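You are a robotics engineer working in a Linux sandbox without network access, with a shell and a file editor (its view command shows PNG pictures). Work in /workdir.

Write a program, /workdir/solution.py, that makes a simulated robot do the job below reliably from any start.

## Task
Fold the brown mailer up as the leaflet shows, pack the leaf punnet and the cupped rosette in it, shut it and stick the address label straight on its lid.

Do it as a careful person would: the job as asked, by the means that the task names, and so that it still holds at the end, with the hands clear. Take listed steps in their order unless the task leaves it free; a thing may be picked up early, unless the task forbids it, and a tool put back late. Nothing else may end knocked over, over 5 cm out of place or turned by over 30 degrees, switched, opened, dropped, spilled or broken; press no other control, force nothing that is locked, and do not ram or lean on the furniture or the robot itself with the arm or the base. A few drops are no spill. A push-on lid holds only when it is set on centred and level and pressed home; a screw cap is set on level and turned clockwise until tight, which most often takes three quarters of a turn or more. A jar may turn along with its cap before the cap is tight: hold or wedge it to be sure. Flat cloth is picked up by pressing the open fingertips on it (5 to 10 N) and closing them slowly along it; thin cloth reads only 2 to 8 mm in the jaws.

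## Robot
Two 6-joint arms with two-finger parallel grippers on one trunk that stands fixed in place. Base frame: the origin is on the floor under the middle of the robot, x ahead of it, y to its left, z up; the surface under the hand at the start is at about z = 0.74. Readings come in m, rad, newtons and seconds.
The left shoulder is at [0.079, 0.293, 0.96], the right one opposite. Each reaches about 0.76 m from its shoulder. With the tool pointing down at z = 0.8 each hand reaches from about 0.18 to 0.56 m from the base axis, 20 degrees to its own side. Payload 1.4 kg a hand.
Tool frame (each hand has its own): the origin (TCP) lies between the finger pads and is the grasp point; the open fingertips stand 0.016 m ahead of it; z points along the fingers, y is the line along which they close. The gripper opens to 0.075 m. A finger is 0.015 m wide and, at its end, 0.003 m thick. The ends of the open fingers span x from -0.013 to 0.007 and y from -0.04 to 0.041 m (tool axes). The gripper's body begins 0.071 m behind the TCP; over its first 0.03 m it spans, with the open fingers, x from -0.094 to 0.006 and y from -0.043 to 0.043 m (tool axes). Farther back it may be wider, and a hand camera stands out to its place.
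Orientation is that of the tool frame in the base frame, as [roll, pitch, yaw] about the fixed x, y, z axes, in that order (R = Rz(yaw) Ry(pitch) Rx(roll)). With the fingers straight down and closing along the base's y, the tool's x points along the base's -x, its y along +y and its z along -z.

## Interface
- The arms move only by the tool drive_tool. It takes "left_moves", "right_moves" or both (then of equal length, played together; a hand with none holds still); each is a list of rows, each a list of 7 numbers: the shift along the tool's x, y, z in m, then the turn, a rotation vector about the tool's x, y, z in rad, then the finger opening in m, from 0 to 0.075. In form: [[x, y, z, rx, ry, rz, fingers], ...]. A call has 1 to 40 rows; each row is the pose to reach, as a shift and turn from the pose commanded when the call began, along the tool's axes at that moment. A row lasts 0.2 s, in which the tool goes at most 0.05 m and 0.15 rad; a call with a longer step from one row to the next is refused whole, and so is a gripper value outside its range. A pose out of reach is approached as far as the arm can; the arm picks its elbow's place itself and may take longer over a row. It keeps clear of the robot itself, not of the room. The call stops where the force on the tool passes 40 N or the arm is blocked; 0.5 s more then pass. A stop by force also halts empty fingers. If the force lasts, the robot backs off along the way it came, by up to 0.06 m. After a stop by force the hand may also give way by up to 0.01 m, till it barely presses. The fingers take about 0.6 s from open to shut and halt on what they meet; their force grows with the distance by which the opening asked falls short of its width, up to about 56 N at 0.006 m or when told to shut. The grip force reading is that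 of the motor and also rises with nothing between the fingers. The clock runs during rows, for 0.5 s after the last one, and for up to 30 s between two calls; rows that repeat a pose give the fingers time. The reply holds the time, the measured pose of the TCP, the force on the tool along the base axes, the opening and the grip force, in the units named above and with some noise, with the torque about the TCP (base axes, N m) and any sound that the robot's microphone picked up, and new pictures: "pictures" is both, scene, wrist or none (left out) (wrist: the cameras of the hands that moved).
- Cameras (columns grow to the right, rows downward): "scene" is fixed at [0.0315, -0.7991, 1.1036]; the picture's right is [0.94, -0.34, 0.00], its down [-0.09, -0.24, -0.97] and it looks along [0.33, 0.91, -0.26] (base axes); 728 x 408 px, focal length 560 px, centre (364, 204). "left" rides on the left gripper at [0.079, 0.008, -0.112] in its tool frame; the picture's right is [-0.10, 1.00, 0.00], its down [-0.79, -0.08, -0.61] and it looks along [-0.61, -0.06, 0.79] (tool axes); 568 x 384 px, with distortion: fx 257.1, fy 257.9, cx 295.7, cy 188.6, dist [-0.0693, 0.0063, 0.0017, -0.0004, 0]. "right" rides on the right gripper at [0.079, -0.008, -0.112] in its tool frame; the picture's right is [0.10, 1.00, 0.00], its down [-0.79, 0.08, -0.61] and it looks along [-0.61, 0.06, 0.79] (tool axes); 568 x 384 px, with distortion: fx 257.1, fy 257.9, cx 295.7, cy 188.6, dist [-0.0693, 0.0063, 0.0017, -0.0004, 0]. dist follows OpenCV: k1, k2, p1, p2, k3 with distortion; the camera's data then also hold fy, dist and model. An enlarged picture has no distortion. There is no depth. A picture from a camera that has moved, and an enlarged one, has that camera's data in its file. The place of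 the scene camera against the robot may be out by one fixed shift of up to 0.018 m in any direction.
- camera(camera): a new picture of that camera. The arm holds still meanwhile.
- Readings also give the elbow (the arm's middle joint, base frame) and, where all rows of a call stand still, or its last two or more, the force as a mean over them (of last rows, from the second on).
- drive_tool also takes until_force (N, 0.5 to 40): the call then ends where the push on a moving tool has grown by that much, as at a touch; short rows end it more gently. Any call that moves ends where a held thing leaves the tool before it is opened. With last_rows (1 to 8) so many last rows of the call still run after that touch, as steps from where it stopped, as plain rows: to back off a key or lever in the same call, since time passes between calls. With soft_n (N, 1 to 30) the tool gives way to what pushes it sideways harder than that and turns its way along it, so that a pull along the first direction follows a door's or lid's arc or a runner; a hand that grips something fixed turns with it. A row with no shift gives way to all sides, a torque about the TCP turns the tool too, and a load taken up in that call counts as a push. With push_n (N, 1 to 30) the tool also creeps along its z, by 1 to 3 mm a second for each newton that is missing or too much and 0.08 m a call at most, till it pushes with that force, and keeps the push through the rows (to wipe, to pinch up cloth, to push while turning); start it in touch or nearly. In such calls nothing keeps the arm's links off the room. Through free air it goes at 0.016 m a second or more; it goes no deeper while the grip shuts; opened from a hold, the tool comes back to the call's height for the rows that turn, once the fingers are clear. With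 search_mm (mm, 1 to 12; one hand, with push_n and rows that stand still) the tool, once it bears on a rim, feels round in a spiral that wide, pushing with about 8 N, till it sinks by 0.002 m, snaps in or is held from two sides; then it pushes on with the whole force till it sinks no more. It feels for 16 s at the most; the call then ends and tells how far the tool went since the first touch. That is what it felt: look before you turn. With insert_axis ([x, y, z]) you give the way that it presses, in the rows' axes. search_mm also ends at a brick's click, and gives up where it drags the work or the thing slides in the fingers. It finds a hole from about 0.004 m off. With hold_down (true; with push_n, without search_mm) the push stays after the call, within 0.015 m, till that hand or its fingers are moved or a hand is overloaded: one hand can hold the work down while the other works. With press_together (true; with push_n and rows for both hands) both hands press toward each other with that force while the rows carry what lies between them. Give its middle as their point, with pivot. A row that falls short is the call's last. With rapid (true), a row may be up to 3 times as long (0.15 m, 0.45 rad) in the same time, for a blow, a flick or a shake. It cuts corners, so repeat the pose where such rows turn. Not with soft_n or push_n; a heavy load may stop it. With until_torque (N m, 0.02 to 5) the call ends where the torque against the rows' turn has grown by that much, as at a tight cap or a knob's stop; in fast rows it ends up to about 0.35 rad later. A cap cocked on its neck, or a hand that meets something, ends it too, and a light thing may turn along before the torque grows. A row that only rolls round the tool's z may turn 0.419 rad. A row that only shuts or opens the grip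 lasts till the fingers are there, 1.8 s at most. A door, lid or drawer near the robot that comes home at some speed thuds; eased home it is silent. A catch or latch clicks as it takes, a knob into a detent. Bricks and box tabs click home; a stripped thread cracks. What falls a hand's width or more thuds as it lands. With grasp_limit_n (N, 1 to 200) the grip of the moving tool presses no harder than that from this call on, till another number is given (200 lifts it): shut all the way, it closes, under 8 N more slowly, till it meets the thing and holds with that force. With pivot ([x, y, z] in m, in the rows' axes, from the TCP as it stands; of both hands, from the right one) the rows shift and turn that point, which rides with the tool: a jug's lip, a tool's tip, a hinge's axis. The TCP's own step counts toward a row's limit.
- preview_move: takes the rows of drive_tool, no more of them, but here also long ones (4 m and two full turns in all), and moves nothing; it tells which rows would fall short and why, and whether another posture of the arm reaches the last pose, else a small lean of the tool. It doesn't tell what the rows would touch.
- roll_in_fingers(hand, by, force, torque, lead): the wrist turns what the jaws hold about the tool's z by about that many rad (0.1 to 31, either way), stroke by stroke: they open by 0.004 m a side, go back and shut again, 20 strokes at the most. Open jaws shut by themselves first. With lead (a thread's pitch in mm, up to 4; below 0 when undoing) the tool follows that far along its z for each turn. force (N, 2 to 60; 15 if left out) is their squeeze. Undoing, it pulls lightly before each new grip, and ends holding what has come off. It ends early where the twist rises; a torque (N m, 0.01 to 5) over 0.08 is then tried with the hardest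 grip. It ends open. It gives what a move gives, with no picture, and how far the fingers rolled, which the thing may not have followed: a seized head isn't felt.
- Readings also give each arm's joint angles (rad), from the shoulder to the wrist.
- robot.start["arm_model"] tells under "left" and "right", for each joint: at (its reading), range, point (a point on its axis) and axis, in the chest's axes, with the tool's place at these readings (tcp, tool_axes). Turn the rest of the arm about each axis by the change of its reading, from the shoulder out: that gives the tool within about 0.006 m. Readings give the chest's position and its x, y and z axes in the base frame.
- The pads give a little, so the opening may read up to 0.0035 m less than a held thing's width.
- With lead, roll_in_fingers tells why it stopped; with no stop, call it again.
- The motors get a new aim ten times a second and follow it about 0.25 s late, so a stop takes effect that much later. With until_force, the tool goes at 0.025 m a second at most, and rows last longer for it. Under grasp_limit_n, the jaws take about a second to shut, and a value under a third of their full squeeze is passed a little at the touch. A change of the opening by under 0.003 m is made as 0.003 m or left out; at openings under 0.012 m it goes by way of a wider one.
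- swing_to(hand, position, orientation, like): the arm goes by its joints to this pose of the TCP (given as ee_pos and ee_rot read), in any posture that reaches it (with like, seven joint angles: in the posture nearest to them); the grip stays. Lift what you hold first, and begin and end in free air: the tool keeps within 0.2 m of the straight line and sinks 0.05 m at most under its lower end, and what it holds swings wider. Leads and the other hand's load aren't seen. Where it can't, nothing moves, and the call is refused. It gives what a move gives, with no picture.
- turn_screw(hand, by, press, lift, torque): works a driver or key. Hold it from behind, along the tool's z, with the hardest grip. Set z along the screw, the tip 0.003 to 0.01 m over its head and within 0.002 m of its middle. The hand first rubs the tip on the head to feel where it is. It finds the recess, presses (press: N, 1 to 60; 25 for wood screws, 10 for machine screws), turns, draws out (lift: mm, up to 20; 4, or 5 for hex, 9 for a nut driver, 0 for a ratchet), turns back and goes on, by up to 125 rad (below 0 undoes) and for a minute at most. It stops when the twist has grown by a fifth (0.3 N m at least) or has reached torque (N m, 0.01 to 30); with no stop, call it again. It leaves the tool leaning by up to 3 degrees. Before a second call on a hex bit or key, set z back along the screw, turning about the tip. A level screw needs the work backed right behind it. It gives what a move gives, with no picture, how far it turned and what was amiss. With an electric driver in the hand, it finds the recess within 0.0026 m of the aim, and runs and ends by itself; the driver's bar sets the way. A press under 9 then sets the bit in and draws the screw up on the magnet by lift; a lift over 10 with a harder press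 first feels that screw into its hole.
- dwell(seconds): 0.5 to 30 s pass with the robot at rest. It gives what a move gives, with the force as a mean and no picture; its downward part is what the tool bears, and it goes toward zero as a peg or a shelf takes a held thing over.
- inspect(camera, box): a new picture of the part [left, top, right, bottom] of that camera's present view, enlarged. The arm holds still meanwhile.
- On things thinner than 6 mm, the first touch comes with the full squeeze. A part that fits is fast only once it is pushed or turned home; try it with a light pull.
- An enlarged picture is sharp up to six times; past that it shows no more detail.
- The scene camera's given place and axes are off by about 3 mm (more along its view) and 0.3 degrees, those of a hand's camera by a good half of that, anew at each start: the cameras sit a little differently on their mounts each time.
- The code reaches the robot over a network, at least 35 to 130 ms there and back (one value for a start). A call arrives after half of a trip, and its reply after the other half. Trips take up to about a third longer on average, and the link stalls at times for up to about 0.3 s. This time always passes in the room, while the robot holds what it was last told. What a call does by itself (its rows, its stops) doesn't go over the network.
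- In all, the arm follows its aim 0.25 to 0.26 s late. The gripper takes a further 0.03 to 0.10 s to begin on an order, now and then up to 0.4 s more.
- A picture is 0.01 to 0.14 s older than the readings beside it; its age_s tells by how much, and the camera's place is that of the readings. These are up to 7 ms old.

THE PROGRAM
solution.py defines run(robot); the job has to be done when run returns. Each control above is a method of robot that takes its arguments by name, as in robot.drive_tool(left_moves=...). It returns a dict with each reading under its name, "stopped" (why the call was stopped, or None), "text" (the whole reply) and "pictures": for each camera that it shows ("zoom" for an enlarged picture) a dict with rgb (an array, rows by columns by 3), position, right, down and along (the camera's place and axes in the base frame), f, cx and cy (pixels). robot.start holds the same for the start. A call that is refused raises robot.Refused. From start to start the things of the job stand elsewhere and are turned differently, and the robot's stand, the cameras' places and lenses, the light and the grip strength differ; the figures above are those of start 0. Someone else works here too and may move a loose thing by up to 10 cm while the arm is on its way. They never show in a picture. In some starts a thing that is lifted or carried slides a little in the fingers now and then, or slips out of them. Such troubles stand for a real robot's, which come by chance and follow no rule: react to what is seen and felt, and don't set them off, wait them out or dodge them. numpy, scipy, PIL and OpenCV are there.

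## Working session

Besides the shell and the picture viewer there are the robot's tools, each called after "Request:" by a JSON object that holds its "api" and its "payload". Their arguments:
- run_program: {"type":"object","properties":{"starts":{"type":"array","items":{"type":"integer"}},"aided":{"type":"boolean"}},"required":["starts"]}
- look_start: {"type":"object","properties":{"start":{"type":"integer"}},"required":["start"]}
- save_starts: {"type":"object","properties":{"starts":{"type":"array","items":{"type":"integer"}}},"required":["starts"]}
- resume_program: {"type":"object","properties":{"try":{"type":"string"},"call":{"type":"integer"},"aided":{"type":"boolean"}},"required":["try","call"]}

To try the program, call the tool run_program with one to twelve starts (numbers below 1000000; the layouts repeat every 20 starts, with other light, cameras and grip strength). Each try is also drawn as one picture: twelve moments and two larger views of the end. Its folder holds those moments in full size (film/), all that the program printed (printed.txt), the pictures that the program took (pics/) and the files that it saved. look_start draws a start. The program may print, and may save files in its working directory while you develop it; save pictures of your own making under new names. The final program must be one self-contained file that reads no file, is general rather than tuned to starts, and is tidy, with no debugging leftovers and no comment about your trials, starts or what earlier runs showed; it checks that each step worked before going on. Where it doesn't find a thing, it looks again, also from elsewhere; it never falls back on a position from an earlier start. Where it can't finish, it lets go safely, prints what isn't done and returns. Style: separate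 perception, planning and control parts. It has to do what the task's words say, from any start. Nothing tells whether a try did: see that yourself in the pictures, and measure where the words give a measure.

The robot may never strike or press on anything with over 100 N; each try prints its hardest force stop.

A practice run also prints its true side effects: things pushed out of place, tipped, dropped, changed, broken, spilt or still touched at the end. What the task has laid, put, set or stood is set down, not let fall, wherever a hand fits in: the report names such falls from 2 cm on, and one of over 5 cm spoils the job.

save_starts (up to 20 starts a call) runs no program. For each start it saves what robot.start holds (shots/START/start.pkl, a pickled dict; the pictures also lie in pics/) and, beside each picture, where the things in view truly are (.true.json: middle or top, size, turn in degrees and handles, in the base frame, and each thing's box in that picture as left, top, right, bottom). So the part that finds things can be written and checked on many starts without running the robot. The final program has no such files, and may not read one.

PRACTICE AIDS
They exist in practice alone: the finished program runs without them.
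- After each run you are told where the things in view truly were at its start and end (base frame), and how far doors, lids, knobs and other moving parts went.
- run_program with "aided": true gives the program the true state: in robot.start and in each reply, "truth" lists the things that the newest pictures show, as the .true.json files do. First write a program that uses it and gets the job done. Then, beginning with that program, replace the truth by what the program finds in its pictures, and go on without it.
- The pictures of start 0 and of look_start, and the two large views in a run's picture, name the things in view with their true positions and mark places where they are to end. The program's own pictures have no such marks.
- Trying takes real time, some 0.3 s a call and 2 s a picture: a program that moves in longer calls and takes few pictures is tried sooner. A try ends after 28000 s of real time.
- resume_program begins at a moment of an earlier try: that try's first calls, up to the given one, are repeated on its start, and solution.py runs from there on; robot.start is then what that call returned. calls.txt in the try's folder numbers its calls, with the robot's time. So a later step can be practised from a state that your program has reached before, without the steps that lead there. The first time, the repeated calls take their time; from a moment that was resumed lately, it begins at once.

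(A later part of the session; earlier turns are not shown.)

```bash
cd /workdir; cat src/e_plan.py src/e_stroke.py src/f_ctl.py
```

```text
# ======================================================================
# Planning: free ways for the arms
# ======================================================================

class Room:
    """What one arm has to keep clear of."""

    def __init__(self, hand, boxes, other_arm, opening):
        self.hand, self.other_arm, self.opening = hand, other_arm, opening
        self.blocks = Blocks(boxes)

    def gaps(self, q):
        balls = arm_balls(self.hand, q, self.opening)
        return np.append(self.blocks.gaps(balls), gap_between(balls, self.other_arm) - 0.01)

    def way(self, start, goal, room=0.015):
        """Joint angles from start to goal with free straight stretches between them."""
        near = [(q, np.minimum(self.gaps(q) - 0.002, room)) for q in (start, goal)]

        def free(q):
            need = np.minimum(*(least + 0.06 * np.abs(q - end).max() for end, least in near))
            return (self.gaps(q) >= np.minimum(need, room)).all()

        def joined(a, b):
            count = int(np.abs(b - a).max() / 0.035) + 1
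            return all(free(a + (b - a) * k / count) for k in sorted(range(1, count + 1), key=lambda k: -(k & -k)))

        if joined(start, goal):
            return [goal]
        random = np.random.default_rng(0)
        trees = [[(start, None)], [(goal, None)]]
        for attempt in range(4000):
            grown, other = trees[attempt % 2], trees[1 - attempt % 2]
            aim = start + (goal - start) * random.uniform() + random.normal(size=6) * (0.25 + attempt / 3000)
            aim = np.clip(aim, JOINT_LOW + 0.1, JOINT_HIGH - 0.1)
            parent = min(grown, key=lambda node: np.linalg.norm(node[0] - aim))
            q = parent[0] + (aim - parent[0]) * min(1, 0.4 / np.linalg.norm(aim - parent[0]))
            if joined(parent[0], q):
                grown.append((q, parent))
                meeting = min(other, key=lambda node: np.linalg.norm(node[0] - q))
                if joined(q, meeting[0]):
                    halves = [lineage(grown[-1]), lineage(meeting)][::1 - 2 * (attempt % 2)]
                    return straightened(halves[0][::-1] + halves[1], joined)
        raise Trouble(f"the {self.hand} arm finds no free way")


def lineage(node):
    return [] if node is None else [node[0]] + lineage(node[1])


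def straightened(way, joined):
    """The way without its start and without the corners that can be cut."""
    kept, at = [], 0
    while at < len(way) - 1:
        at = next(k for k in range(len(way) - 1, at, -1) if k == at + 1 or joined(way[at], way[k]))
        kept.append(way[at])
    return kept


# ======================================================================
# Planning: strokes of a hand on the mailer
# ======================================================================

def orientation_grid(leans=90, rolls=24, widest=66 * DEG):
    """Evenly spread orientations of a tool that points more or less down."""
    k = np.arange(leans)
    by, toward = np.arccos(1 - (1 - np.cos(widest)) * k / (leans - 1)), k * np.pi * (3 - np.sqrt(5))
    leaned = rot_z(toward) @ rot_y(by) @ rot_z(-toward)
    return (leaned[:, None] @ rot_z(np.arange(rolls) * 2 * np.pi / rolls) @ DOWN).reshape(-1, 3, 3)


ANY_WAY = orientation_grid()
TABLE = (shift([0.5, 0.0, TABLE_TOP - 0.1]), cuboid(2.0, 2.0, 0.2))


def shortage(have, want, scale):
    return (np.maximum(want - have, 0) / scale) ** 2


class Key:
    """A moment of a stroke: a point of the tool lies at a point of a panel and pushes.

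    Lengths are in mm and forces in N, along the axes of the flat blank; `ways` are the tool's allowed orientations
    in the level frame of the mailer.
    """

    def __init__(self, mailer, panel, point, push=(0, 0, 0), opening=0, ways=ANY_WAY, tool=(0, 0, 0), rows=1,
                 stop=False, rigid=False, wait=0, settle=False, insist=False):
        self.mailer, self.panel, self.rows, self.rigid = mailer, panel, rows, rigid
        self.stop, self.wait, self.settle, self.insist = stop or settle or insist or wait > 0, wait, settle, insist
        self.point, self.push = np.array(point) * MM, np.array(push, float)
        self.opening, self.tool = opening * MM, TIP + np.array(tool) * MM
        self.ways = rot_z(yaw_of(mailer.pose)) @ np.reshape(ways, (-1, 3, 3))

    def place(self):
        return apply(self.mailer.poses()[self.panel], self.point)

    def force(self):
        return self.mailer.poses()[self.panel][:3, :3] @ self.push

    def span(self):
        """The opening with which the hand is rated: what is held between the jaws is not in their way."""
        return max(self.opening, 0.022 * self.rigid)

    def poses(self):
        return tip_pose(self.ways, self.place(), self.tool)

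    def slabs(self):
        """The panels as obstacles. Those being touched are thickened on their far side, so nothing goes through."""
        slabs = self.mailer.boxes()
        if self.opening == 0 and abs(self.point[2]) > CARD / 3:
            for name in family(self.panel):
                if name == self.panel or abs(self.mailer.angles[name]) < 20 * DEG and self.panel != "base":
                    slabs[name] = slabs[name][0] @ shift(-np.sign(self.point[2]) * BACKING / 2 * Z), PANELS[name].thick_slab
        return slabs

    def toward(self, other, t):
        """The moment a fraction t of the way to the other key."""
        between = copy.copy(other)
        between.mailer = self.mailer.toward(other.mailer, t)
        point = self.point if self.panel == other.panel else apply(inv(self.mailer.poses()[other.panel]), self.place())
        push = self.force() @ self.mailer.poses()[other.panel][:3, :3]
        between.point, between.push = point + t * (other.point - point), push + t * (other.push - push)
        between.opening = self.opening + t * (other.opening - self.opening)
        between.tool = self.tool + t * (other.tool - self.tool)
        between.stop = other.stop and t == 1
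        return between


class Judge:
    """Rates poses of one hand: 0 is comfortable and clear of everything, a few is tight, 100 or more will not do."""

    def __init__(self, arm, things, other_arm):
        self.arm, self.other_arm = arm, other_arm
        self.things = Blocks({"plinth": PLINTH} | things)

    def parts(self, poses, opening, slabs):
        """The costs of each pose by cause; `slabs` are the panels, which only the fingertips may come near."""
        q = inverse(self.arm.hand, poses)
        margin = joint_margin(q - self.arm.calibration.values[:6])
        costs = {"joints": shortage(margin, 0.3, 0.12) + 100 * (margin < 0.06),
                 "stretch": shortage(q[:, 2] - FOREARM_BEND, 1.1, 0.25)}
        live = np.flatnonzero(margin >= 0.06)
        if len(live) == 0:
            return costs
        balls = arm_balls(self.arm.hand, q[live], opening)
        tips = apply(poses[live], TIP + np.outer([-0.5, 0.5], Y) * opening)
        from_tips = np.linalg.norm(balls[:, :, None, :3] - tips[:, None], axis=3).min(2)
        padded = balls + np.clip(0.16 * from_tips - 5 * MM, -5 * MM, 8 * MM)[..., None] * [0, 0, 0, 1]
        panels = Blocks({"table": TABLE} | slabs)
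        found = dict(zip(panels.names, shortage(panels.gaps(padded[:, :-5]), 0, 3 * MM)))
        gaps = self.things.gaps(balls[:, :-5])
        found |= zip(self.things.names, shortage(gaps, 15 * MM, 6 * MM) + 100 * (gaps < 2 * MM))
        gap = gap_between(balls, self.other_arm)
        found["other arm"] = shortage(gap, 35 * MM, 10 * MM) + 100 * (gap < 10 * MM)
        for name, cost in found.items():
            costs[name] = np.zeros(len(poses))
            costs[name][live] = cost
        return costs

    def cost(self, poses, opening, slabs):
        return sum(self.parts(poses, opening, slabs).values()) + 0.5 * (1 + poses[:, 2, 2])


class Stroke:
    """The rows of a stroke through its keys, with the tool turned the best way at each."""

    def __init__(self, judge, keys, step=0.008):
        self.hand = judge.arm.hand
        chosen, self.cost = self._best_ways(judge, keys)
        self.rows = [(chosen[0], keys[0])]
        for A, B, a, b in zip(chosen, chosen[1:], keys, keys[1:]):
            way = 2 * np.linalg.norm(a.toward(b, 0.5).place() - a.place())
            turn = np.abs(inverse(self.hand, A) - inverse(self.hand, B)).max()
            count = max(b.rows, int(max(way / step, turn / 0.09) + 0.5))
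            for t in np.arange(1, count + 1) / count:
                key = a.toward(b, t)
                self.rows.append((tip_pose(blend(A, B, t)[:3, :3], key.place(), key.tool), key))

    def _best_ways(self, judge, keys, kept=250):
        layers, total, before, best = [], None, None, None
        for key in keys:
            poses = key.poses()
            cost = judge.cost(poses, key.span(), key.slabs())
            best = best if key.rigid else np.argsort(cost)[:kept]
            q, cost, parents = inverse(self.hand, poses[best]), cost[best], None
            if total is not None:
                moves = total + 2 * ((q[:, None] - before) ** 2).sum(2) + 1e4 * key.rigid * (1 - np.eye(len(q), len(before)))
                parents, cost = moves.argmin(1), cost + moves.min(1)
            layers.append((poses[best], parents))
            total, before = cost, q
        at, chosen = total.argmin(), []
        for poses, parents in layers[::-1]:
            chosen.insert(0, poses[at])
            at = None if parents is None else parents[at]
        return chosen, total.min()

    def samples(self, count=10):
        return [self.rows[int(k)] for k in np.linspace(0, len(self.rows) - 1, count)]

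    def swept(self):
        """The balls of the arm all along the stroke."""
        return np.vstack([arm_balls(self.hand, inverse(self.hand, T), key.opening) for T, key in self.samples()])

    def slabs(self):
        """The panels all along the stroke."""
        seen = {}
        for _, key in self.samples():
            for name, (T, slab) in key.mailer.boxes().items():
                seen[name, T.round(3).tobytes()] = T, slab
        return seen

# ======================================================================
# Control
# ======================================================================

OPEN = 0.075
STIFFNESS = np.array([80.0, 80.0, 80.0, 10.0, 10.0, 10.0])
FRICTION = np.array([0.38, 0.18, 0.39, 0.78, 0.78, 0.75]) * DEG
FRICTION_PER_TORQUE = np.array([0.0, 0.14, 0.12, 0.0, 0.0, 0.0]) * DEG
HABIT_SPREAD = np.r_[np.full(6, 0.25), np.full(6, 0.03), 0.07]


class Arm:
    """What is known of one arm, and the commands that make up for its friction."""

    def __init__(self, hand, reply):
        self.hand = hand
        self.calibration = Calibration(hand)
        self.commanded = read_pose(reply, hand)
        self.joints = inverse(hand, self.commanded)
        self.aim = self.joints.copy()
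        self.sense = np.zeros(6)
        self.bias = np.zeros(6)
        self.push = np.zeros(3)
        self.habits, self.habit_slopes, self.lessons = np.zeros(13), np.zeros((6, 13)), []
        self.opening = self.width = reply[hand + "_grip_width"]
        self.goal = self.tool()

    def tool(self):
        """The true pose of the TCP."""
        return self.calibration.tool(self.joints, self.sense, self.load(self.joints, self.push))

    def load(self, q, push):
        """The torque that bends each joint."""
        return gravity_torque(self.hand, q) - push @ jacobian(self.hand, q)[:3]

    def tip(self):
        return apply(self.tool(), TIP)

    def lag(self):
        """How far the fingertips have stayed from where they were sent."""
        return self.tip() - apply(self.goal, TIP)

    def reading_for(self, T):
        q = inverse(self.hand, T)
        return q - self.calibration.error(q, self.sense)

    def margin(self, T):
        return joint_margin(self.reading_for(T))

    def command_for(self, T, push):
        """The pose to command next so that the TCP truly goes to T and the fingertips push with that force."""
        q0 = inverse(self.hand, T)
        if joint_margin(q0) < -0.15:
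            raise Trouble(f"the {self.hand} arm cannot reach that pose")
        aim = q0 - self.calibration.error(q0, 0)
        self.sense = np.clip(self.sense + (aim - self.aim) / 0.0015, -1, 1)
        self.aim, self.goal, self.push = aim, T, np.asarray(push, float)
        friction = FRICTION + FRICTION_PER_TORQUE * np.abs(self.load(q0, self.push))
        droop = gravity_torque(self.hand, q0) / STIFFNESS
        self.habit_slopes = np.c_[np.diag(self.sense * friction), np.diag(-droop), -droop] * HABIT_SPREAD
        q = aim + self.sense * (friction + self.calibration.values[6:12]) + self.habit_slopes @ self.habits + self.bias
        q += self.push @ jacobian(self.hand, q0)[:3] * (1 / STIFFNESS + self.calibration.sag)
        return forward(self.hand, np.clip(q, JOINT_LOW + 0.004, JOINT_HIGH - 0.004))

    def shortfall(self):
        """By how much each joint's reading falls short of its aim."""
        return self.aim + self.sense * self.calibration.values[6:12] - self.joints

    def learn(self):
        """At rest in free air: refit how much more friction and droop this arm has than is usual."""
        needed = self.shortfall() + self.habit_slopes @ self.habits + self.bias
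        if np.abs(self.shortfall()).max() < 2.5 * DEG:
            self.lessons.append(np.c_[self.habit_slopes, needed] / (0.25 * DEG))
            rows = np.vstack(self.lessons)
            self.habits = np.linalg.solve(rows[:, :-1].T @ rows[:, :-1] + np.eye(13), rows[:, :-1].T @ rows[:, -1])

    def trim(self, gain=1.0, limit=np.inf):
        """Lean the commands on by what the joints fell short."""
        short = self.shortfall()
        short[np.abs(short) < 0.0012] = 0
        back = (short * self.sense < 0) | (np.abs(self.sense) < 1)
        self.sense = np.where(back & (short != 0), np.sign(short), self.sense)
        self.bias = np.clip(self.bias + gain * np.where(back, 0, short), -limit, limit)

    def start_afresh(self):
        """Take the measured pose as the commanded one, as the robot does after a stop."""
        self.commanded, self.aim = forward(self.hand, self.joints), self.joints.copy()
        self.sense, self.bias, self.push = np.zeros(6), np.zeros(6), np.zeros(3)
        self.goal = self.tool()

    def update(self, reply):
        self.joints = inverse(self.hand, read_pose(reply, self.hand))
        self.width = reply[self.hand + "_grip_width"]
        self.force = np.array(reply[self.hand + "_contact_force"])


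class Rig:
    """Moves the hands along true poses and takes pictures with true camera poses."""

    def __init__(self, robot):
        self.robot = robot
        self.arms = {h: Arm(h, robot.start) for h in HANDS}
        self.reply = robot.start
        self.heard = []

    def __getitem__(self, hand):
        return self.arms[hand]

    def play(self, tracks, openings=None, pushes=None, carrying=False, **options):
        """Run one true pose a row for each hand in `tracks`; shorter tracks wait at their end."""
        count = max(len(track) for track in tracks.values())
        commands = {}
        for hand, track in tracks.items():
            arm = self.arms[hand]
            widths = (openings or {}).get(hand, arm.opening)
            widths = list(np.atleast_1d(widths))
            forces = list(np.atleast_2d((pushes or {}).get(hand, arm.push)))
            rows = zip(*((list(items) + [items[-1]] * count)[:count] for items in (track, forces, widths)))
            commands[hand] = [(arm.command_for(T, F), float(np.clip(w, 0, OPEN))) for T, F, w in rows]
        return self._drive(commands, carrying, options)

    def _drive(self, commands, carrying, options):
        while any(commands.values()):
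            commands, moves = self._within_row_limits(commands), {}
            for hand, rows in commands.items():
                arm = self.arms[hand]
                back = inv(arm.commanded)
                moves[hand + "_moves"] = [[*map(float, untwist(back @ T)), w] for T, w in rows[:40]]
                arm.commanded, arm.opening = rows[:40][-1]
            self._take(self.robot.drive_tool(**moves, **options))
            text, done = self.reply["text"], 40
            let_go = re.search(r"stopped in row (\d+).*left the tool", text)
            if let_go and not carrying:
                count = len(next(iter(commands.values())))
                done = min(int(let_go[1]), count - 1)
                for hand, arm in self.arms.items():
                    commands.setdefault(hand, [(arm.commanded, arm.opening)] * count)
                    arm.commanded = read_pose(self.reply, hand)
            elif self.reply["stopped"] or "short" in text:
                for hand in HANDS:
                    if self.reply["stopped"] or hand + " hand out of reach" in text:
                        self.arms[hand].start_afresh()
                return False
            commands = {hand: rows[done:] for hand, rows in commands.items()}
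        return True

    def _within_row_limits(self, commands):
        last = {h: self.arms[h].commanded for h in commands}
        split = {h: [] for h in commands}
        for rows in zip(*commands.values()):
            steps = [untwist(inv(last[h]) @ T) for h, (T, _) in zip(commands, rows)]
            parts = int(max(max(np.linalg.norm(s[:3]) / 0.047, np.linalg.norm(s[3:]) / 0.14) for s in steps)) + 1
            for h, (T, width) in zip(commands, rows):
                split[h] += [(blend(last[h], T, k / parts, np.zeros(3)), width) for k in range(1, parts + 1)]
                last[h] = T
        return split

    def _take(self, reply):
        self.reply = reply
        for arm in self.arms.values():
            arm.update(reply)

    def line(self, hand, poses, speed):
        """Rows that take the fingertips straight through the given poses, at `speed` in m/s."""
        rows, last = [], self.arms[hand].goal
        for T in poses:
            way = np.linalg.norm(apply(T, TIP) - apply(last, TIP))
            turn = np.linalg.norm(to_rotvec(last[:3, :3].T @ T[:3, :3]))
            count = int(max(way / (0.2 * speed), turn / min(0.11, 1.2 * speed))) + 1
            rows += [blend(last, T, k / count) for k in range(1, count + 1)]
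            last = T
        return rows

    def swing(self, hand, poses):
        """Rows that go through the given poses evenly in the joints."""
        rows, last = [], inverse(hand, self.arms[hand].goal)
        for T in poses:
            q = inverse(hand, T)
            count = int(np.abs(q - last).max() / 0.08) + 1
            rows += [forward(hand, last + (q - last) * k / count) for k in range(1, count + 1)]
            last = q
        return rows

    def eased(self, hand, rows):
        """The same rows with a gentle end."""
        before = rows[-2] if len(rows) > 1 else self.arms[hand].goal
        return rows[:-1] + [blend(before, rows[-1], t) for t in (0.6, 0.9, 1.0, 1.0)]

    def move(self, hand, *poses, speed=0.08, opening=None, **options):
        rows = self.eased(hand, self.line(hand, poses, speed))
        return self.play({hand: rows}, None if opening is None else {hand: opening}, **options)

    def settle(self, hand, tolerance=0.0008, tries=4, limit=0.03):
        """Trim the commands till the fingertips are where they were sent."""
        arm = self.arms[hand]
        for _ in range(tries):
            if np.linalg.norm(arm.lag()) < tolerance:
                return True
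            arm.trim(limit=limit)
            self.play({hand: [arm.goal] * 2})
        return np.linalg.norm(arm.lag()) < tolerance

    def grip(self, hand, opening, rows=4, **options):
        return self.play({hand: [self.arms[hand].goal] * rows}, {hand: opening}, **options)

    def look(self, camera, box=None):
        """A new picture, enlarged if a box is given, with the true pose of its camera."""
        if box is None:
            picture = Picture(self.robot.camera(camera=camera)["pictures"][camera])
        else:
            picture = Picture(self.robot.inspect(camera=camera, box=[int(b) for b in box])["pictures"]["zoom"])
        if camera in HANDS:
            arm = self.arms[camera]
            picture.hand, picture.joints, picture.sense = camera, arm.joints.copy(), arm.sense.copy()
            picture.mount = inv(forward(camera, arm.joints)) @ picture.pose
            picture.pose = arm.tool() @ arm.calibration.mount_error @ picture.mount
        mask_hands(picture, self.arms)
        return picture
```

```bash
cd /workdir; cat src/g_folds.py src/h_goods.py src/i_lid.py src/j_label.py; cat dev/common2.py dev/spy.py; cat dev/build.py
```

```text
# ======================================================================
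# Planning: the folds. Each is a list of keys for the hand on the given side of the mailer.
# ======================================================================

SETTING_TIME = 12


def grasp_ways(mailer, panel, into, spread):
    """Orientations with the pads on a panel's faces, pointing about along `into` in the flat blank's axes."""
    tilt = rot_z(-yaw_of(mailer.pose)) @ mailer.poses()[panel][:3, :3]
    z = unit(into)
    ways = tilt @ rot_z(np.arange(-spread, spread + 1, 6) * DEG) @ np.column_stack([np.cross(Z, z), Z, z])
    return np.concatenate([ways, ways @ rot_z(np.pi)])


ASTRIDE = (rot_x(np.arange(-24, 49, 3) * DEG)[:, None] @ rot_y(np.array([-6, 0, 6]) * DEG)
           @ rot_z(np.pi / 2) @ DOWN).reshape(-1, 3, 3)


def overfold_back(mailer, side, top):
    """Press the back wall far over and hold it there, so that it springs back to upright."""
    s, start = SIDE[side], mailer.angles["back"] / DEG

    def key(angle, u, v, w, push, **options):
        return Key(mailer.folded(back=angle), "back", (s * u, v, w), (0, 0, push), **options)

    stages = [(start, 106, 166, -20, 1), (55, 106, 166, -18, 1), (75, 104, 166, -14, 1.5), (95, 85, 160, -5, 1.5),
              (112, 70, 135, -4, 2), (130, 55, 102, -3, 3)]
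    stages = [stage for stage in stages if stage[0] >= start]
    back = [key(*stage[:4], stage[4] / 2) for stage in stages[::-1] if stage[0] > 90]
    return [key(start, 150, 166, -22, 0), *(key(*stage) for stage in stages), key(top, 55, 98, -3, 4),
            key(top, 55, 98, -3, 4, rows=2, wait=SETTING_TIME), *back, key(84, 95, 160, -22, 0),
            key(84, 150, 160, -28, 0)]


def take_front(mailer, side):
    """Pinch the front wall, which stands it upright."""
    s, angle = SIDE[side], min(mailer.angles["front"], np.pi / 2)
    v = -49 - (64 * np.cos(angle) + 33 / np.tan(angle)) / 2
    ways = grasp_ways(mailer.folded(front=90), "front", Y, 48)
    ways = ways[ways[:, 0, 2] * s < -0.45]
    taken = Mailer(mailer.pose @ shift([0, (v + 49) * MM, 0]), mailer.angles).folded(front=90)
    u, opening = (38, 36) if mailer.angles[side + " outer"] > 1 else (48, 56)
    return [Key(mailer, "base", (s * (u + 20), v, 83), opening=opening, ways=ways),
            Key(mailer, "base", (s * u, v, 33), opening=opening, ways=ways, rigid=True, rows=8),
            Key(taken, "base", (s * u, -49, 33), ways=ways, rigid=True, rows=8)]


def fold_ear(mailer, side, wall, top, wait, flip):
    """Push an ear far round with one finger while the other backs its wall, so that it springs back square."""
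    name, s, t = f"{side} {wall} ear", SIDE[side], 1 if wall == "back" else -1
    start = mailer.angles[name] / DEG
    ways = np.array([rot_z(s * t * skew * DEG) @ rot_y(s * by * DEG) @ rot_z((1 - s * flip) * np.pi / 2) @ DOWN
                     for skew in range(-6, 31, 6) for by in range(6, 55, 3)])

    def key(angle, radius, height, opening, w=-2, push=0, **options):
        return Key(mailer.folded(**{name: angle}), name, (s * (80 + radius), t * (49 + height), w), (0, 0, push),
                   opening, ways, (0, -s * t * flip * opening / 2, 0), **options)

    sweep = [key(*stage, push=2) for stage in ((0, 37, 14, 38), (28, 39, 19, 38), (50, 38, 24, 38), (75, 35, 27, 39),
                                               (100, 31, 29, 36)) if stage[0] > start - 1]
    gap = 2 + 24 * np.sin(top * DEG)
    return [key(start, 62, 50, 38, -14), key(start, 37, 14, 38, -10), *sweep,
            key(125, 26, 29, 26, push=2, rows=3, stop=True), key(top, 24, 28, gap, push=2, rows=5),
            key(top, 24, 28, gap, push=2, rows=2, wait=wait), key(125, 26, 27, 26, push=1, rows=5),
            key(100, 28, 25, 34, -3), key(90, 30, 25, 38, -14), key(90, 30, 55, 38, -45)]


def side_key(mailer, side, angles, radius, v, w, push=0, drag=0, opening=0, **options):
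    """A fingertip lies behind the inner wall; of open jaws it is the inner one."""
    s = SIDE[side]
    if opening:
        options |= {"ways": ASTRIDE, "tool": (0, s * opening / 2, 0)}
    folded = mailer.folded(**{f"{side} {part}": angle for part, angle in zip(("outer", "top", "inner"), angles)})
    return Key(folded, side + " inner", (s * (153.1 + radius), v, w), (s * drag, 0, push), opening, **options)


def roll_side(mailer, side):
    """From under the raised side flap: sweep it up, roll it in over the ears and bring the jaws round it."""
    key = partial(side_key, mailer, side)
    return [key((7, 0, 0), 78, -34, -11), key((7, 0, 0), 50, -34, -9, stop=True),
            key((35, 0, 0), 47, -20, -10, 1.5), key((60, 0, 0), 42, -12, -4, 1.5), key((91, 0, 0), 38, -8, -3, 2),
            key((91, 20, 0), 38, -8, -3, 3, opening=1), key((91, 30, 0), 39, -8, -3, 3, opening=66, rows=12, stop=True),
            key((91, 55, 10), 42, -8, -3, 3, 1, 66), key((91, 70, 25), 45, -8, -3, 3, 1, 66, stop=True),
            key((91, 72, 55), 44, -6, -3, 2, 1, 60, stop=True), key((90, 75, 80), 42, -5, -3, 2, 0.5, 36, rows=5, stop=True),
            key((90, 85, 88), 40, -5, -1.5, opening=18, rows=5, stop=True)]


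def press_ridge(mailer, side, force):
    """Leave the side wall and press its ridge home."""
    s = SIDE[side]

    def key(v, w, opening, push=0, **options):
        return Key(mailer, "base", (s * 80, v, w), (0, 0, -push), opening, ASTRIDE, **options)

    return [key(-5, 20, 30), key(-12, 80, 30, rows=6), key(-12, 80, 0, rows=4), key(-10, 65, 0, rows=4),
            key(-10, 65, 0, force, rows=4), key(-10, 65, 0, force, rows=3, stop=True), key(-10, 66, 0, rows=2),
            key(-25, 100, 0)]


# ======================================================================
# Planning: the goods
# ======================================================================

class Good:
    """A thing to pack. It stands on the origin of its frame, and the jaws take it across its y axis (mm, N, degrees).

    It is set down with a slight tilt, which keeps the thick part of the outer finger off the side wall.
    """

    def __init__(self, size, symmetry, squeeze, place, tilt, grip, lean):
        self.size, self.squeeze = np.array(size) * MM, squeeze
        low_edge = self.size[1] / 2 * abs(np.sin(tilt * DEG))
        self.place = pose(rot_y(tilt * DEG) @ rot_z(np.pi / 2), [*np.array(place) * MM, CARD / 2 + low_edge])
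        self.grip = tip_pose(rot_y(-lean * DEG) @ DOWN, np.array(grip) * MM)
        self.turns = pose(rot_z(np.arange(symmetry) * 2 * np.pi / symmetry), np.zeros(3))

    def block(self, T):
        return T @ shift(Z * self.size[2] / 2), cuboid(*self.size)


GOODS = {"rosette": Good((48, 48, 23), 24, 3, (-35, 6), 12, (0, 0, 8), 34),
         "punnet": Good((85, 52, 17), 2, 4, (27, 1), -6, (-2, 0, 5), 30)}


# ======================================================================
# Planning: the lid
# ======================================================================

LID_TILT = 60


def take_lid(mailer, side, tilting):
    """Pinch the upper corner of the lid, to steady it for the far wing; then perhaps tilt it for the other hand."""
    s, start = SIDE[side], mailer.angles["lid"] / DEG

    def key(angle, u=48, v=197, down=0, opening=0, **options):
        folded = mailer.folded(lid=angle)
        ways = grasp_ways(folded, "lid", (-s * 0.56, -0.83, 0), 18)
        return Key(folded, "lid", (s * u, v, 0), -down * folded.poses()["lid"][2, :3], opening,
                   ways[s * ways[:, 0, 0] > 0], **({"rigid": True} | options))

    hold = [key(start, 90, 266, opening=34, rigid=False), key(start, opening=34, rows=8, settle=True),
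            key(start, rows=4), key(start, down=9, rows=4, stop=True)]
    return hold + [key(20, down=6, rows=6), key(40, down=4, rows=6), key(LID_TILT, down=3, rows=6, stop=True)] * tilting


def fold_wing(mailer, side, top, wait):
    """Push a wing far round with one finger, the other backing the lid."""
    name, s = side + " wing", SIDE[side]
    start = mailer.angles[name] / DEG
    ways = np.array([rot_z(s * skew * DEG) @ rot_y(s * by * DEG) @ rot_z((1 - s) * np.pi / 2) @ DOWN
                     for skew in range(-6, 31, 6) for by in range(40, 71, 5)])

    def key(angle, radius, height, opening, w=-2, push=0, **options):
        return Key(mailer.folded(**{name: angle}), name, (s * (72.2 + radius), 111.6 + height, w), (0, 0, push),
                   opening, ways, (0, -s * opening / 2, 0), **options)

    sweep = [key(22, 44, 43, 46, push=3.5, rows=5), key(44, 45, 44, 46, push=3, rows=5, stop=True),
             key(64, 45, 46, 46, push=2.5, rows=4, stop=True), key(84, 41, 50, 44, push=2.5, rows=4), key(102, 35, 54, 39, push=2)]
    sweep = [step for step in sweep if step.mailer.angles[name] > start * DEG]
    gap = 2 + 28 * np.sin(top * DEG)
    return [key(start, 75, 55, 46, -16), key(start, 43, 42, 46, -12, settle=True), *sweep,
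            key(125, 30, 55, 29, push=2, rows=3, stop=True), key(top, 28, 55, gap, push=2, rows=5),
            key(top, 28, 55, gap, push=2, rows=2, wait=wait), key(125, 30, 55, 29, push=1, rows=5),
            key(100, 32, 55, 38, -3), key(90, 34, 55, 42, -14), key(90, 34, 65, 42, -65)]


def jaws_along_v(side, tilt):
    """Orientations whose jaws close in the mailer's v-w plane, the far finger higher by the tilt."""
    return rot_x(tilt) @ rot_y(SIDE[side] * np.arange(20, 39, 6) * DEG) @ rot_z((1 + SIDE[side]) * np.pi / 2) @ DOWN


def lower_lid(mailer, side):
    """Take the tilted lid over and push it on till its flap lies on the front wall."""
    s, start, flat = SIDE[side], mailer.angles["lid"] / DEG, jaws_along_v(side, 0)

    def key(angle, u, v, w, down=0, **options):
        folded = mailer.folded(lid=angle)
        return Key(folded, "lid", (s * u, v, w), -down * folded.poses()["lid"][2, :3], **options)

    return [key(start, 35, 180, -40), key(start, 22, 173, -9, settle=True), key(start + 2, 20, 173, -1.5, 2, rows=3, stop=True),
            key(74, 20, 173, -1.5, 3, stop=True),
            key(87, 20, 173, -1.5, 4, ways=flat), key(87, 20, 173, -1.5, 4, ways=flat, rows=2, wait=4)]


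def astride_tuck(mailer, side, lid, tuck, down=0, push=0, over_lid=0, over_tuck=0, **options):
    """One finger lies on or over the lid, and the other on or over its flap."""
    s, folded = SIDE[side], mailer.folded(lid=lid, tuck=tuck)
    poses = folded.placed(np.eye(4)).poses()
    points = {"lid": np.array([20 * s, 173, -1.5 - over_lid]), "tuck": np.array([20 * s, 245 if push else 241, -1.5 - over_tuck])}
    across = apply(poses["lid"], points["lid"] * MM) - apply(poses["tuck"], points["tuck"] * MM)
    opening = np.linalg.norm(across) / MM
    panel, finger = ("tuck", s) if push else ("lid", -s)
    return Key(folded, panel, points[panel], push * (Z - 0.3 * Y) - down * poses[panel][2, :3], opening,
               jaws_along_v(side, np.arctan2(across[2], across[1])), (0, finger * opening / 2, 0), **options)


def bend_tuck(mailer, side):
    """With one finger holding the lid down, the other bends the flap down round the front wall."""
    key = partial(astride_tuck, mailer, side)
    raised = key(87, 0, 4, over_tuck=12, rows=10, stop=True)
    shut = Key(raised.mailer, "lid", raised.point / MM, raised.push, 1, jaws_along_v(side, -12 * DEG), rows=4)
    return [shut, raised, key(87, 0, 20, rows=4, stop=True), key(87, 12, 26, rows=4), key(87, 34, 24, rows=6, stop=True)]


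def back_box(mailer, side):
    """Set a finger behind the back wall, in line with the other hand's."""
    u = -20 * SIDE[side]
    return [Key(mailer, "back", (u, 135, -35)), Key(mailer, "back", (u, 101, -12), settle=True),
            Key(mailer, "back", (u, 101, -4), rows=3, stop=True)]


def fold_tuck(mailer, side):
    """Push the end of the bent flap toward the lid's hinge, so that it folds far round and the lid stays up."""
    s, start = SIDE[side], (mailer.angles["lid"] / DEG, mailer.angles["tuck"] / DEG)

    def key(lid, tuck, tilt, push=0, dip=0, clear=0, above=0, **options):
        folded = mailer.folded(lid=lid, tuck=tuck)
        force = push * rot_x(-dip * DEG)[:, 1] @ folded.placed(np.eye(4)).poses()["tuck"][:3, :3]
        return Key(folded, "tuck", (20 * s, 265, -1.5), force, 0, jaws_along_v(side, tilt * DEG),
                   (0, -s * (4.5 + clear), above - 14), **options)

    sweep = [key(*stage, rows=5, stop=True) for stage in ((60, 32, -8, 6, 20), (55, 55, -6, 6.5, 17), (48, 80, 0, 4.5, 17),
                                                          (40, 105, 10, 3.4, 17)) if stage[1] > start[1] + 5]
    return [key(*start, -8, clear=30), key(*start, -8, clear=6, settle=True), key(*start, -8, 1.5, 20, rows=3), *sweep,
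            key(37, 130, 16, 2.6, 17, rows=6, insist=True), key(38, 104, 12, 1.5, 10, rows=6),
            key(44, 66, 10, rows=6, stop=True), key(44, 66, 10, clear=25), key(44, 66, 10, clear=25, above=60)]


def tuck_in(mailer, side):
    """With the jaws astride, press the flap in till it will clear the front wall, and bring it down behind that."""
    key = partial(astride_tuck, mailer, side, stop=True)
    lid, tuck = mailer.angles["lid"] / DEG, mailer.angles["tuck"] / DEG
    return [key(lid, tuck, over_lid=30, over_tuck=30, stop=False), key(lid, tuck, over_lid=8, over_tuck=8, settle=True),
            key(44, 95, push=2, over_lid=5, rows=5), key(44, 118, push=2.5, over_lid=1, rows=6, insist=True),
            key(64, 114, down=2, push=2.8, rows=8), key(66, 100, 3, over_tuck=14, rows=5)]


def shut_lid(mailer, side, force):
    """Press the lid home with the finger that lies on it."""
    s = SIDE[side]

    def key(lid, down, w=-1.5, **options):
        folded = mailer.folded(lid=lid, tuck=180 - lid)
        return Key(folded, "lid", (20 * s, 176, w), -down * folded.poses()["lid"][2, :3], 57, jaws_along_v(side, -4 * DEG),
                   (0, -s * 28.5, 0), **options)

    return [key(76, 3, rows=5), key(86, 5, rows=4, stop=True), key(90, force / 2, rows=4, stop=True), key(90, force, rows=4, stop=True),
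            key(90, 0, rows=3), key(90, 0, -45)]

# ======================================================================
# Planning: the label. Its frame has u to the right and v toward its heading, like the mailer's.
# ======================================================================

LABEL_SIZE, LABEL_PINCH, LABEL_PLACE, LID_TOP = np.array([62, 72]) * MM, -23, 25, 63.5


def label_grips():
    """Poses of the TCP that pinch the label's overhanging end, in its frame, and how awkward each is."""
    choices = [(skew, lean, roll) for skew in range(-30, 31, 5) for lean in range(35, 61, 5) for roll in (0, 180)]
    grips = [tip_pose(rot_z(skew * DEG) @ rot_x(lean * DEG) @ rot_z(roll * DEG) @ DOWN, [0, LABEL_PINCH * MM, 0])
             for skew, lean, roll in choices]
    return np.array(grips), np.array([(skew / 12) ** 2 + ((lean - 58) / 12) ** 2 for skew, lean, _ in choices])


def lay_label(mailer, held):
    """Set the label's head on the lid and roll it down; `held` is its pose in the tool frame."""
    u, v, _ = apply(inv(held), TIP) / MM
    free = LABEL_SIZE[1] / 2 / MM - v

    def key(slope, back, w, **options):
        return Key(mailer, "base", (LABEL_PLACE + u, v + free - back, LID_TOP + w), ways=rot_x(-slope * DEG) @ held[:3, :3].T, **options)

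    slope = 33
    run, rise = free * np.cos(slope * DEG), free * np.sin(slope * DEG)
    return [key(slope, run, rise + 25), key(slope, run, rise + 7, settle=True), key(slope, run, rise - 1, rows=3, stop=True),
            key(slope, np.sqrt(free ** 2 - 18 ** 2), 18, rows=5), key(slope, free - 1, 6, rows=5, stop=True)]


def dab(mailer, u, v, force, ways=ANY_WAY):
    """Press a fingertip on a point of the label."""
    def key(w, push=0, **options):
        return Key(mailer, "base", (LABEL_PLACE + u, v, LID_TOP + w), (0, 0, -push), ways=ways, **options)

    return [key(12), key(1, rows=2), key(0, force, rows=2), key(0, force, rows=3), key(1, rows=2), key(12)]
def mask_hands(p,arms):
    p.free[:4]=p.free[-4:]=0; p.free[:,:4]=p.free[:,-4:]=0
SHORT={'front wall':'F','back wall':'B','lid':'L','tuck flap':'T'}
LONG={'front wall':'front','back wall':'back','lid':'lid','tuck flap':'tuck'}
for _s in('left','right'):
    for _n,_k,_l in(('outer wall','o','outer'),('wall top','t','top'),('inner wall','i','inner'),('front ear','fe','front ear'),('back ear','be','back ear'),('lid wing','w','wing')): SHORT[_s+' '+_n]=_s[0]+_k; LONG[_s+' '+_n]=_s+' '+_l
def lean(yaw,toward=0.0,by=0.0): return from_rotvec(np.cross(Z,heading(toward*DEG))*by*DEG)@rot_z(yaw*DEG)@DOWN
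def angles(robot): return ' '.join(f"{SHORT[n]}={t['now']:.0f}" for n,t in sorted(robot.truth.items()) if n in SHORT and abs(t['now'])>1.5)
def where(robot):
    m=robot.truth.get('brown mailer'); return m and (m['centre'],m['yaw'],m['tilt'])
def lineage_of(n):
    n=PANELS[n].parent; return [] if n is None else [n]+lineage_of(n)
def about(p,axis,a):
    R=from_rotvec(unit(axis)*a*DEG); p=np.array(p,float)*MM; return pose(R,p-R@p)
def flat_pose(x,y,yaw): return pose(rot_z(yaw*DEG),[x,y,.7415])
def other(h): return 'left' if h=='right' else 'right'
def describe(L,h,T):
    R=rot_z(-yaw_of(L.M.pose))@T[:3,:3]; by=np.arccos(-R[2,2]); to=np.arctan2(-R[1,2],-R[0,2]); x=(from_rotvec(np.cross(Z,heading(to))*-by)@R)[:,0]
    return '(%d,%d,%d)'%(np.arctan2(-x[1],-x[0])/DEG%360,to/DEG%360,by/DEG)
class Lab:
    def __init__(s,robot,rig,M,things):
        s.robot,s.rig,s.M=robot,rig,M; s.things={n:(T,cuboid(*np.ptp(b.corners,axis=0),b.thickness) if isinstance(b,Slab) else cuboid(*(2*np.array(b)))) for n,(T,b) in things.items()}; s.pics='both'
    def P(s,R,p,pt=TIP): return s.M.pose@tip_pose(R,np.array(p,float)*MM,pt)
    def F(s,f): return np.array(f,float)@s.M.pose[:3,:3].T
    def loc(s,h,pt=TIP): return (apply(inv(s.M.pose)@s.rig[h].tool(),pt)*1000).round(0)
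    def force(s,h): return (s.rig[h].force@s.M.pose[:3,:3]).round(0)
    def balls(s,h): a=s.rig[h]; return arm_balls(h,inverse(h,a.tool()),a.width)
    def judge(s,h,o=None): return Judge(s.rig[h],s.things,s.balls(other(h)) if o is None else o)
    def room(s,h,g): return Room(h,{'table':TABLE,'plinth':PLINTH}|s.things|s.M.boxes(),s.balls(other(h)),g)
    def go(s,h,T,g=None):
        a=s.rig[h]; g=a.opening if g is None else g; q=inverse(h,T); assert a.margin(T)>0,('margin',a.margin(T),q)
        way=s.room(h,max(g,a.width)).way(inverse(h,a.goal),q)
        s.rig.play({h:s.rig.eased(h,s.rig.swing(h,[forward(h,q) for q in way]))},{h:g},{h:[0,0,0]}); a.learn(); s.rig.settle(h,.0015,2); a.learn(); a.bias*=0
    def path(s,h,Ts,speed=0.04,g=None,f=None,ease=True,**o):
        rows=s.rig.line(h,Ts,speed); rows=s.rig.eased(h,rows) if ease else rows
        return s.rig.play({h:rows},None if g is None else {h:g},None if f is None else {h:s.F(f)},**o)
    def press(s,h,f): s.rig.play({h:[s.rig[h].goal]*5},None,{h:[[0,0,-f*k] for k in (.2,.45,.7,1,1)]})
    def unhold(s,h,up=40):
        a=s.rig[h]; s.rig.play({h:[a.goal]*3+s.rig.line(h,[shift([0,0,up*MM])@a.goal],0.06)},None,{h:[a.push*.6,a.push*.3,[0,0,0]]})
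    def park(s,h):
        k=1 if h=='right' else -1; s.go(h,tip_pose(rot_z(k*0.3)@DOWN,[0.28,-k*0.33,0.93]))
    def see(s,tag='',move=True):
        r=s.robot; r.drive_tool(**{h+'_moves':[[0,0,0,0,0,0,s.rig[h].opening]] for h in HANDS},pictures='both'); s.take(move); print(tag,f'#{r.calls}',show(s.M))
    def take(s,move=True): s.M=true_mailer(s.robot.truth,s.M)
    def save(s,name): checkpoint(s.robot,name,s.rig,s.M,s.things)
    def plan(s,h,keys,o=None,verbose=True):
        J=s.judge(h,o); S=Stroke(J,keys)
        if verbose:
            worst={}
            for T,k in S.rows:
                for n,c in J.parts(T[None],k.span(),k.slabs()).items(): worst[n]=max(worst.get(n,0),c[0])
            print(' plan %.1f'%S.cost,len(S.rows),'rows',*[describe(s,h,T) for T,k in S.samples(6)],{n:round(float(c),1) for n,c in worst.items() if c>0.5})
        return S
    def run(s,S,start=True,braced=False):
        h=S.hand; rows=[]; o=other(h)
        if start: s.go(h,S.rows[0][0],S.rows[0][1].opening)
        for j,(T,k) in enumerate(S.rows):
            rows.append((T,k))
            if k.stop or j==len(S.rows)-1:
                s.rig.play({h:[x[0] for x in rows]}|({o:[s.rig[o].goal]} if braced else {}),{h:[x[1].opening for x in rows]},{h:[x[1].force() for x in rows],o:[-x[1].force()*[1,1,0] for x in rows]},**({'pictures':s.pics} if k.stop else {})); rows=[]
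                if k.stop and k.settle: s.rig.settle(h)
                if k.stop and k.insist:
                    for _ in range(6):
                        d=unit(k.force()*[1,1,0]); short=(s.rig[o].lag()-s.rig[h].lag())@d; print('    short %.0f'%(short*1000),s.rig[h].push@d)
                        if short<.006: break
                        f=s.rig[h].push+d*min(1.5,.4+short*50); s.rig.play({x:[s.rig[x].goal]*4 for x in HANDS},None,{h:f,o:-f*[1,1,0]})
                if k.stop: print('  ',s.loc(h,k.tool),(apply(inv(s.M.pose),k.place())*1000).round(0),s.force(h),'%.0f'%(s.rig[h].width*1000),show(true_mailer(s.robot.truth,s.M)),s.loc(o) if braced else '')
                if k.stop and k.wait: s.robot.dwell(seconds=k.wait)
def lab(robot):
    robot,rig,M,things=restore(robot); return Lab(robot,rig,M,things)
def sgn(h): return 1 if h=='right' else -1
def part(S,a,b):
    S=copy.copy(S); S.rows=S.rows[a:b]; return S
def stops(S): return [j+1 for j,(T,k) in enumerate(S.rows) if k.stop]

import pickle,base64,zlib
np.set_printoptions(precision=2,suppress=True,linewidth=170)
class Spy:
    def __init__(s,robot,calls=0): s._r=robot; s.calls=calls; s.start=robot.start; s.Refused=robot.Refused; s.truth={}
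    def __getattr__(s,n):
        f=getattr(s._r,n)
        def g(**k):
            r=f(**k); s.calls+=1
            with open('log.txt','a') as o: o.write(f"#{s.calls} {n} { {a:(len(b) if isinstance(b,list) else b) for a,b in k.items()} }\n"+'\n'.join(l for l in r['text'].split('\n') if 'truth' not in l)[:1500]+'\n')
            if r.get('truth') and r.get('pictures'): s.truth={t['name'].replace('brown mailer ',''):t for t in r['truth']}
            if r.get('stopped') or 'short' in r['text']: print('  !!',s.calls,r.get('stopped'),[l[:200] for l in r['text'].split('\n') if 'short' in l])
            for l in r['text'].split('\n'):
                if 'sound' in l or 'click' in l or 'thud' in l or 'heard' in l: print('  ~~',s.calls,l[:150])
            return r
        return g
def _plain(o):
    if isinstance(o,Spy): return None
    if type(o).__module__==Spy.__module__: return ('@',type(o).__name__,{k:_plain(v) for k,v in o.__dict__.items() if k!='reply'})
    if isinstance(o,dict): return {k:_plain(v) for k,v in o.items()}
    if isinstance(o,(list,tuple)): return type(o)(_plain(v) for v in o)
    return o
def _rich(o):
    if isinstance(o,tuple) and len(o)==3 and isinstance(o[0],str) and o[0]=='@':
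        x=object.__new__(globals()[o[1]]); x.__dict__.update({k:_rich(v) for k,v in o[2].items()}); return x
    if isinstance(o,dict): return {k:_rich(v) for k,v in o.items()}
    if isinstance(o,(list,tuple)): return type(o)(_rich(v) for v in o)
    return o
def keep(name,o): open(name+'.pkz','wb').write(zlib.compress(pickle.dumps(_plain(o)),1))
def fetch(f): return _rich(pickle.loads(zlib.decompress(open(f,'rb').read())))
def checkpoint(robot,name,*o): keep('ck_'+name,(robot.calls,o)); print('checkpoint',name,'call',robot.calls)
def restore(robot):
    calls,o=_rich(pickle.loads(zlib.decompress(base64.b64decode(CHECKPOINT))))
    robot=Spy(robot,calls); rig=o[0]; rig.robot=robot; rig.reply=robot.start
    for a in rig.arms.values():
        for k,v in dict(push=np.zeros(3),habits=np.zeros(13),habit_slopes=np.zeros((6,13)),lessons=[]).items(): a.__dict__.setdefault(k,v)
    return (robot,)+tuple(o)

SHORT={'front wall':'F','back wall':'B','lid':'L','tuck flap':'T'}
LONG={'front wall':'front','back wall':'back','lid':'lid','tuck flap':'tuck'}
CENTRE={'base':(0,0),'front':(0,-80.2),'back':(0,80.7),'lid':(0,159),'tuck':(0,234.4)}
for _s in('left','right'):
    for _n,_k,_l,_c in(('outer wall','o','outer',(115,0)),('wall top','t','top',(149.7,0)),('inner wall','i','inner',(184,0)),('front ear','fe','front ear',(101.5,-79)),('back ear','be','back ear',(101.5,79)),('lid wing','w','wing',(95.2,159))):
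        SHORT[_s+' '+_n]=_s[0]+_k; LONG[_s+' '+_n]=_s+' '+_l; CENTRE[_s+' '+_l]=(_c[0]*SIDE[_s],_c[1])
def true_mailer(T,M):
    M=M.folded(**{LONG[n]:t['now'] for n,t in T.items() if n in LONG}); seen={LONG[n]:t for n,t in T.items() if n in LONG}
    if 'brown mailer' in T: seen['base']=T['brown mailer']
    hidden=[n for n in PANELS if n not in seen and n!='base' and any(c in seen for c in family(n))]; P0=flat=pose(rot_z(yaw_of(M.pose)),[*M.pose[:2,3],.7415])
    def make(x): return Mailer(P0@twist(x[:6]),M.angles|{n:M.angles[n]+a for n,a in zip(hidden,x[6:])})
    def res(x):
        Q=make(x).poses(); r=[x*[.01,.01,.05,.003,.003,.001,*[.001]*len(hidden)]]
        for n,t in seen.items():
            r.append(apply(Q[n],np.r_[CENTRE[n],0]*MM)-t['centre'])
            if 'axis' in t: a=Q[n][:3,:3]@PANELS[n].axis; r.append(0.1*(a*np.sign(a@t['axis'])-t['axis']))
        return np.concatenate(r)
    return make(least_squares(res,np.zeros(6+len(hidden))).x)
def show(M,brief=True):
    k={v:SHORT[n] for n,v in LONG.items()}; w=M.pose[:3,2]@rot_z(yaw_of(M.pose))
    return ' '.join(f"{k[n]}={a/DEG:.0f}" for n,a in M.angles.items() if abs(a)>2.5*DEG and not(brief and abs(a/DEG-90)<7 and k[n][1:] in('o','t','i','fe','be') and M.angles[n.split()[0]+' inner']>1.3))+' (%.0f %.0f %.0f %.1f)'%(*M.pose[:2,3]*1000,M.pose[2,3]*1000-741.5,yaw_of(M.pose)/DEG)+(' tilt u%.0f v%.0f'%tuple(w[:2]/DEG) if np.hypot(*w[:2])>1.5*DEG else '')
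import sys,glob,base64
src=''.join(open(f).read() for f in sorted(glob.glob('/workdir/src/*.py')))+open('/workdir/dev/spy.py').read()
open('/workdir/dev/lib.py','w').write(src)
for a in sys.argv[1:]:
    src+=('\nCHECKPOINT=%r\n'%base64.b64encode(open(a,'rb').read()) if a.endswith('.pkz') else open(a).read())
if sys.argv[1:]: open('/workdir/solution.py','w').write(src); compile(src,'s','exec')
```

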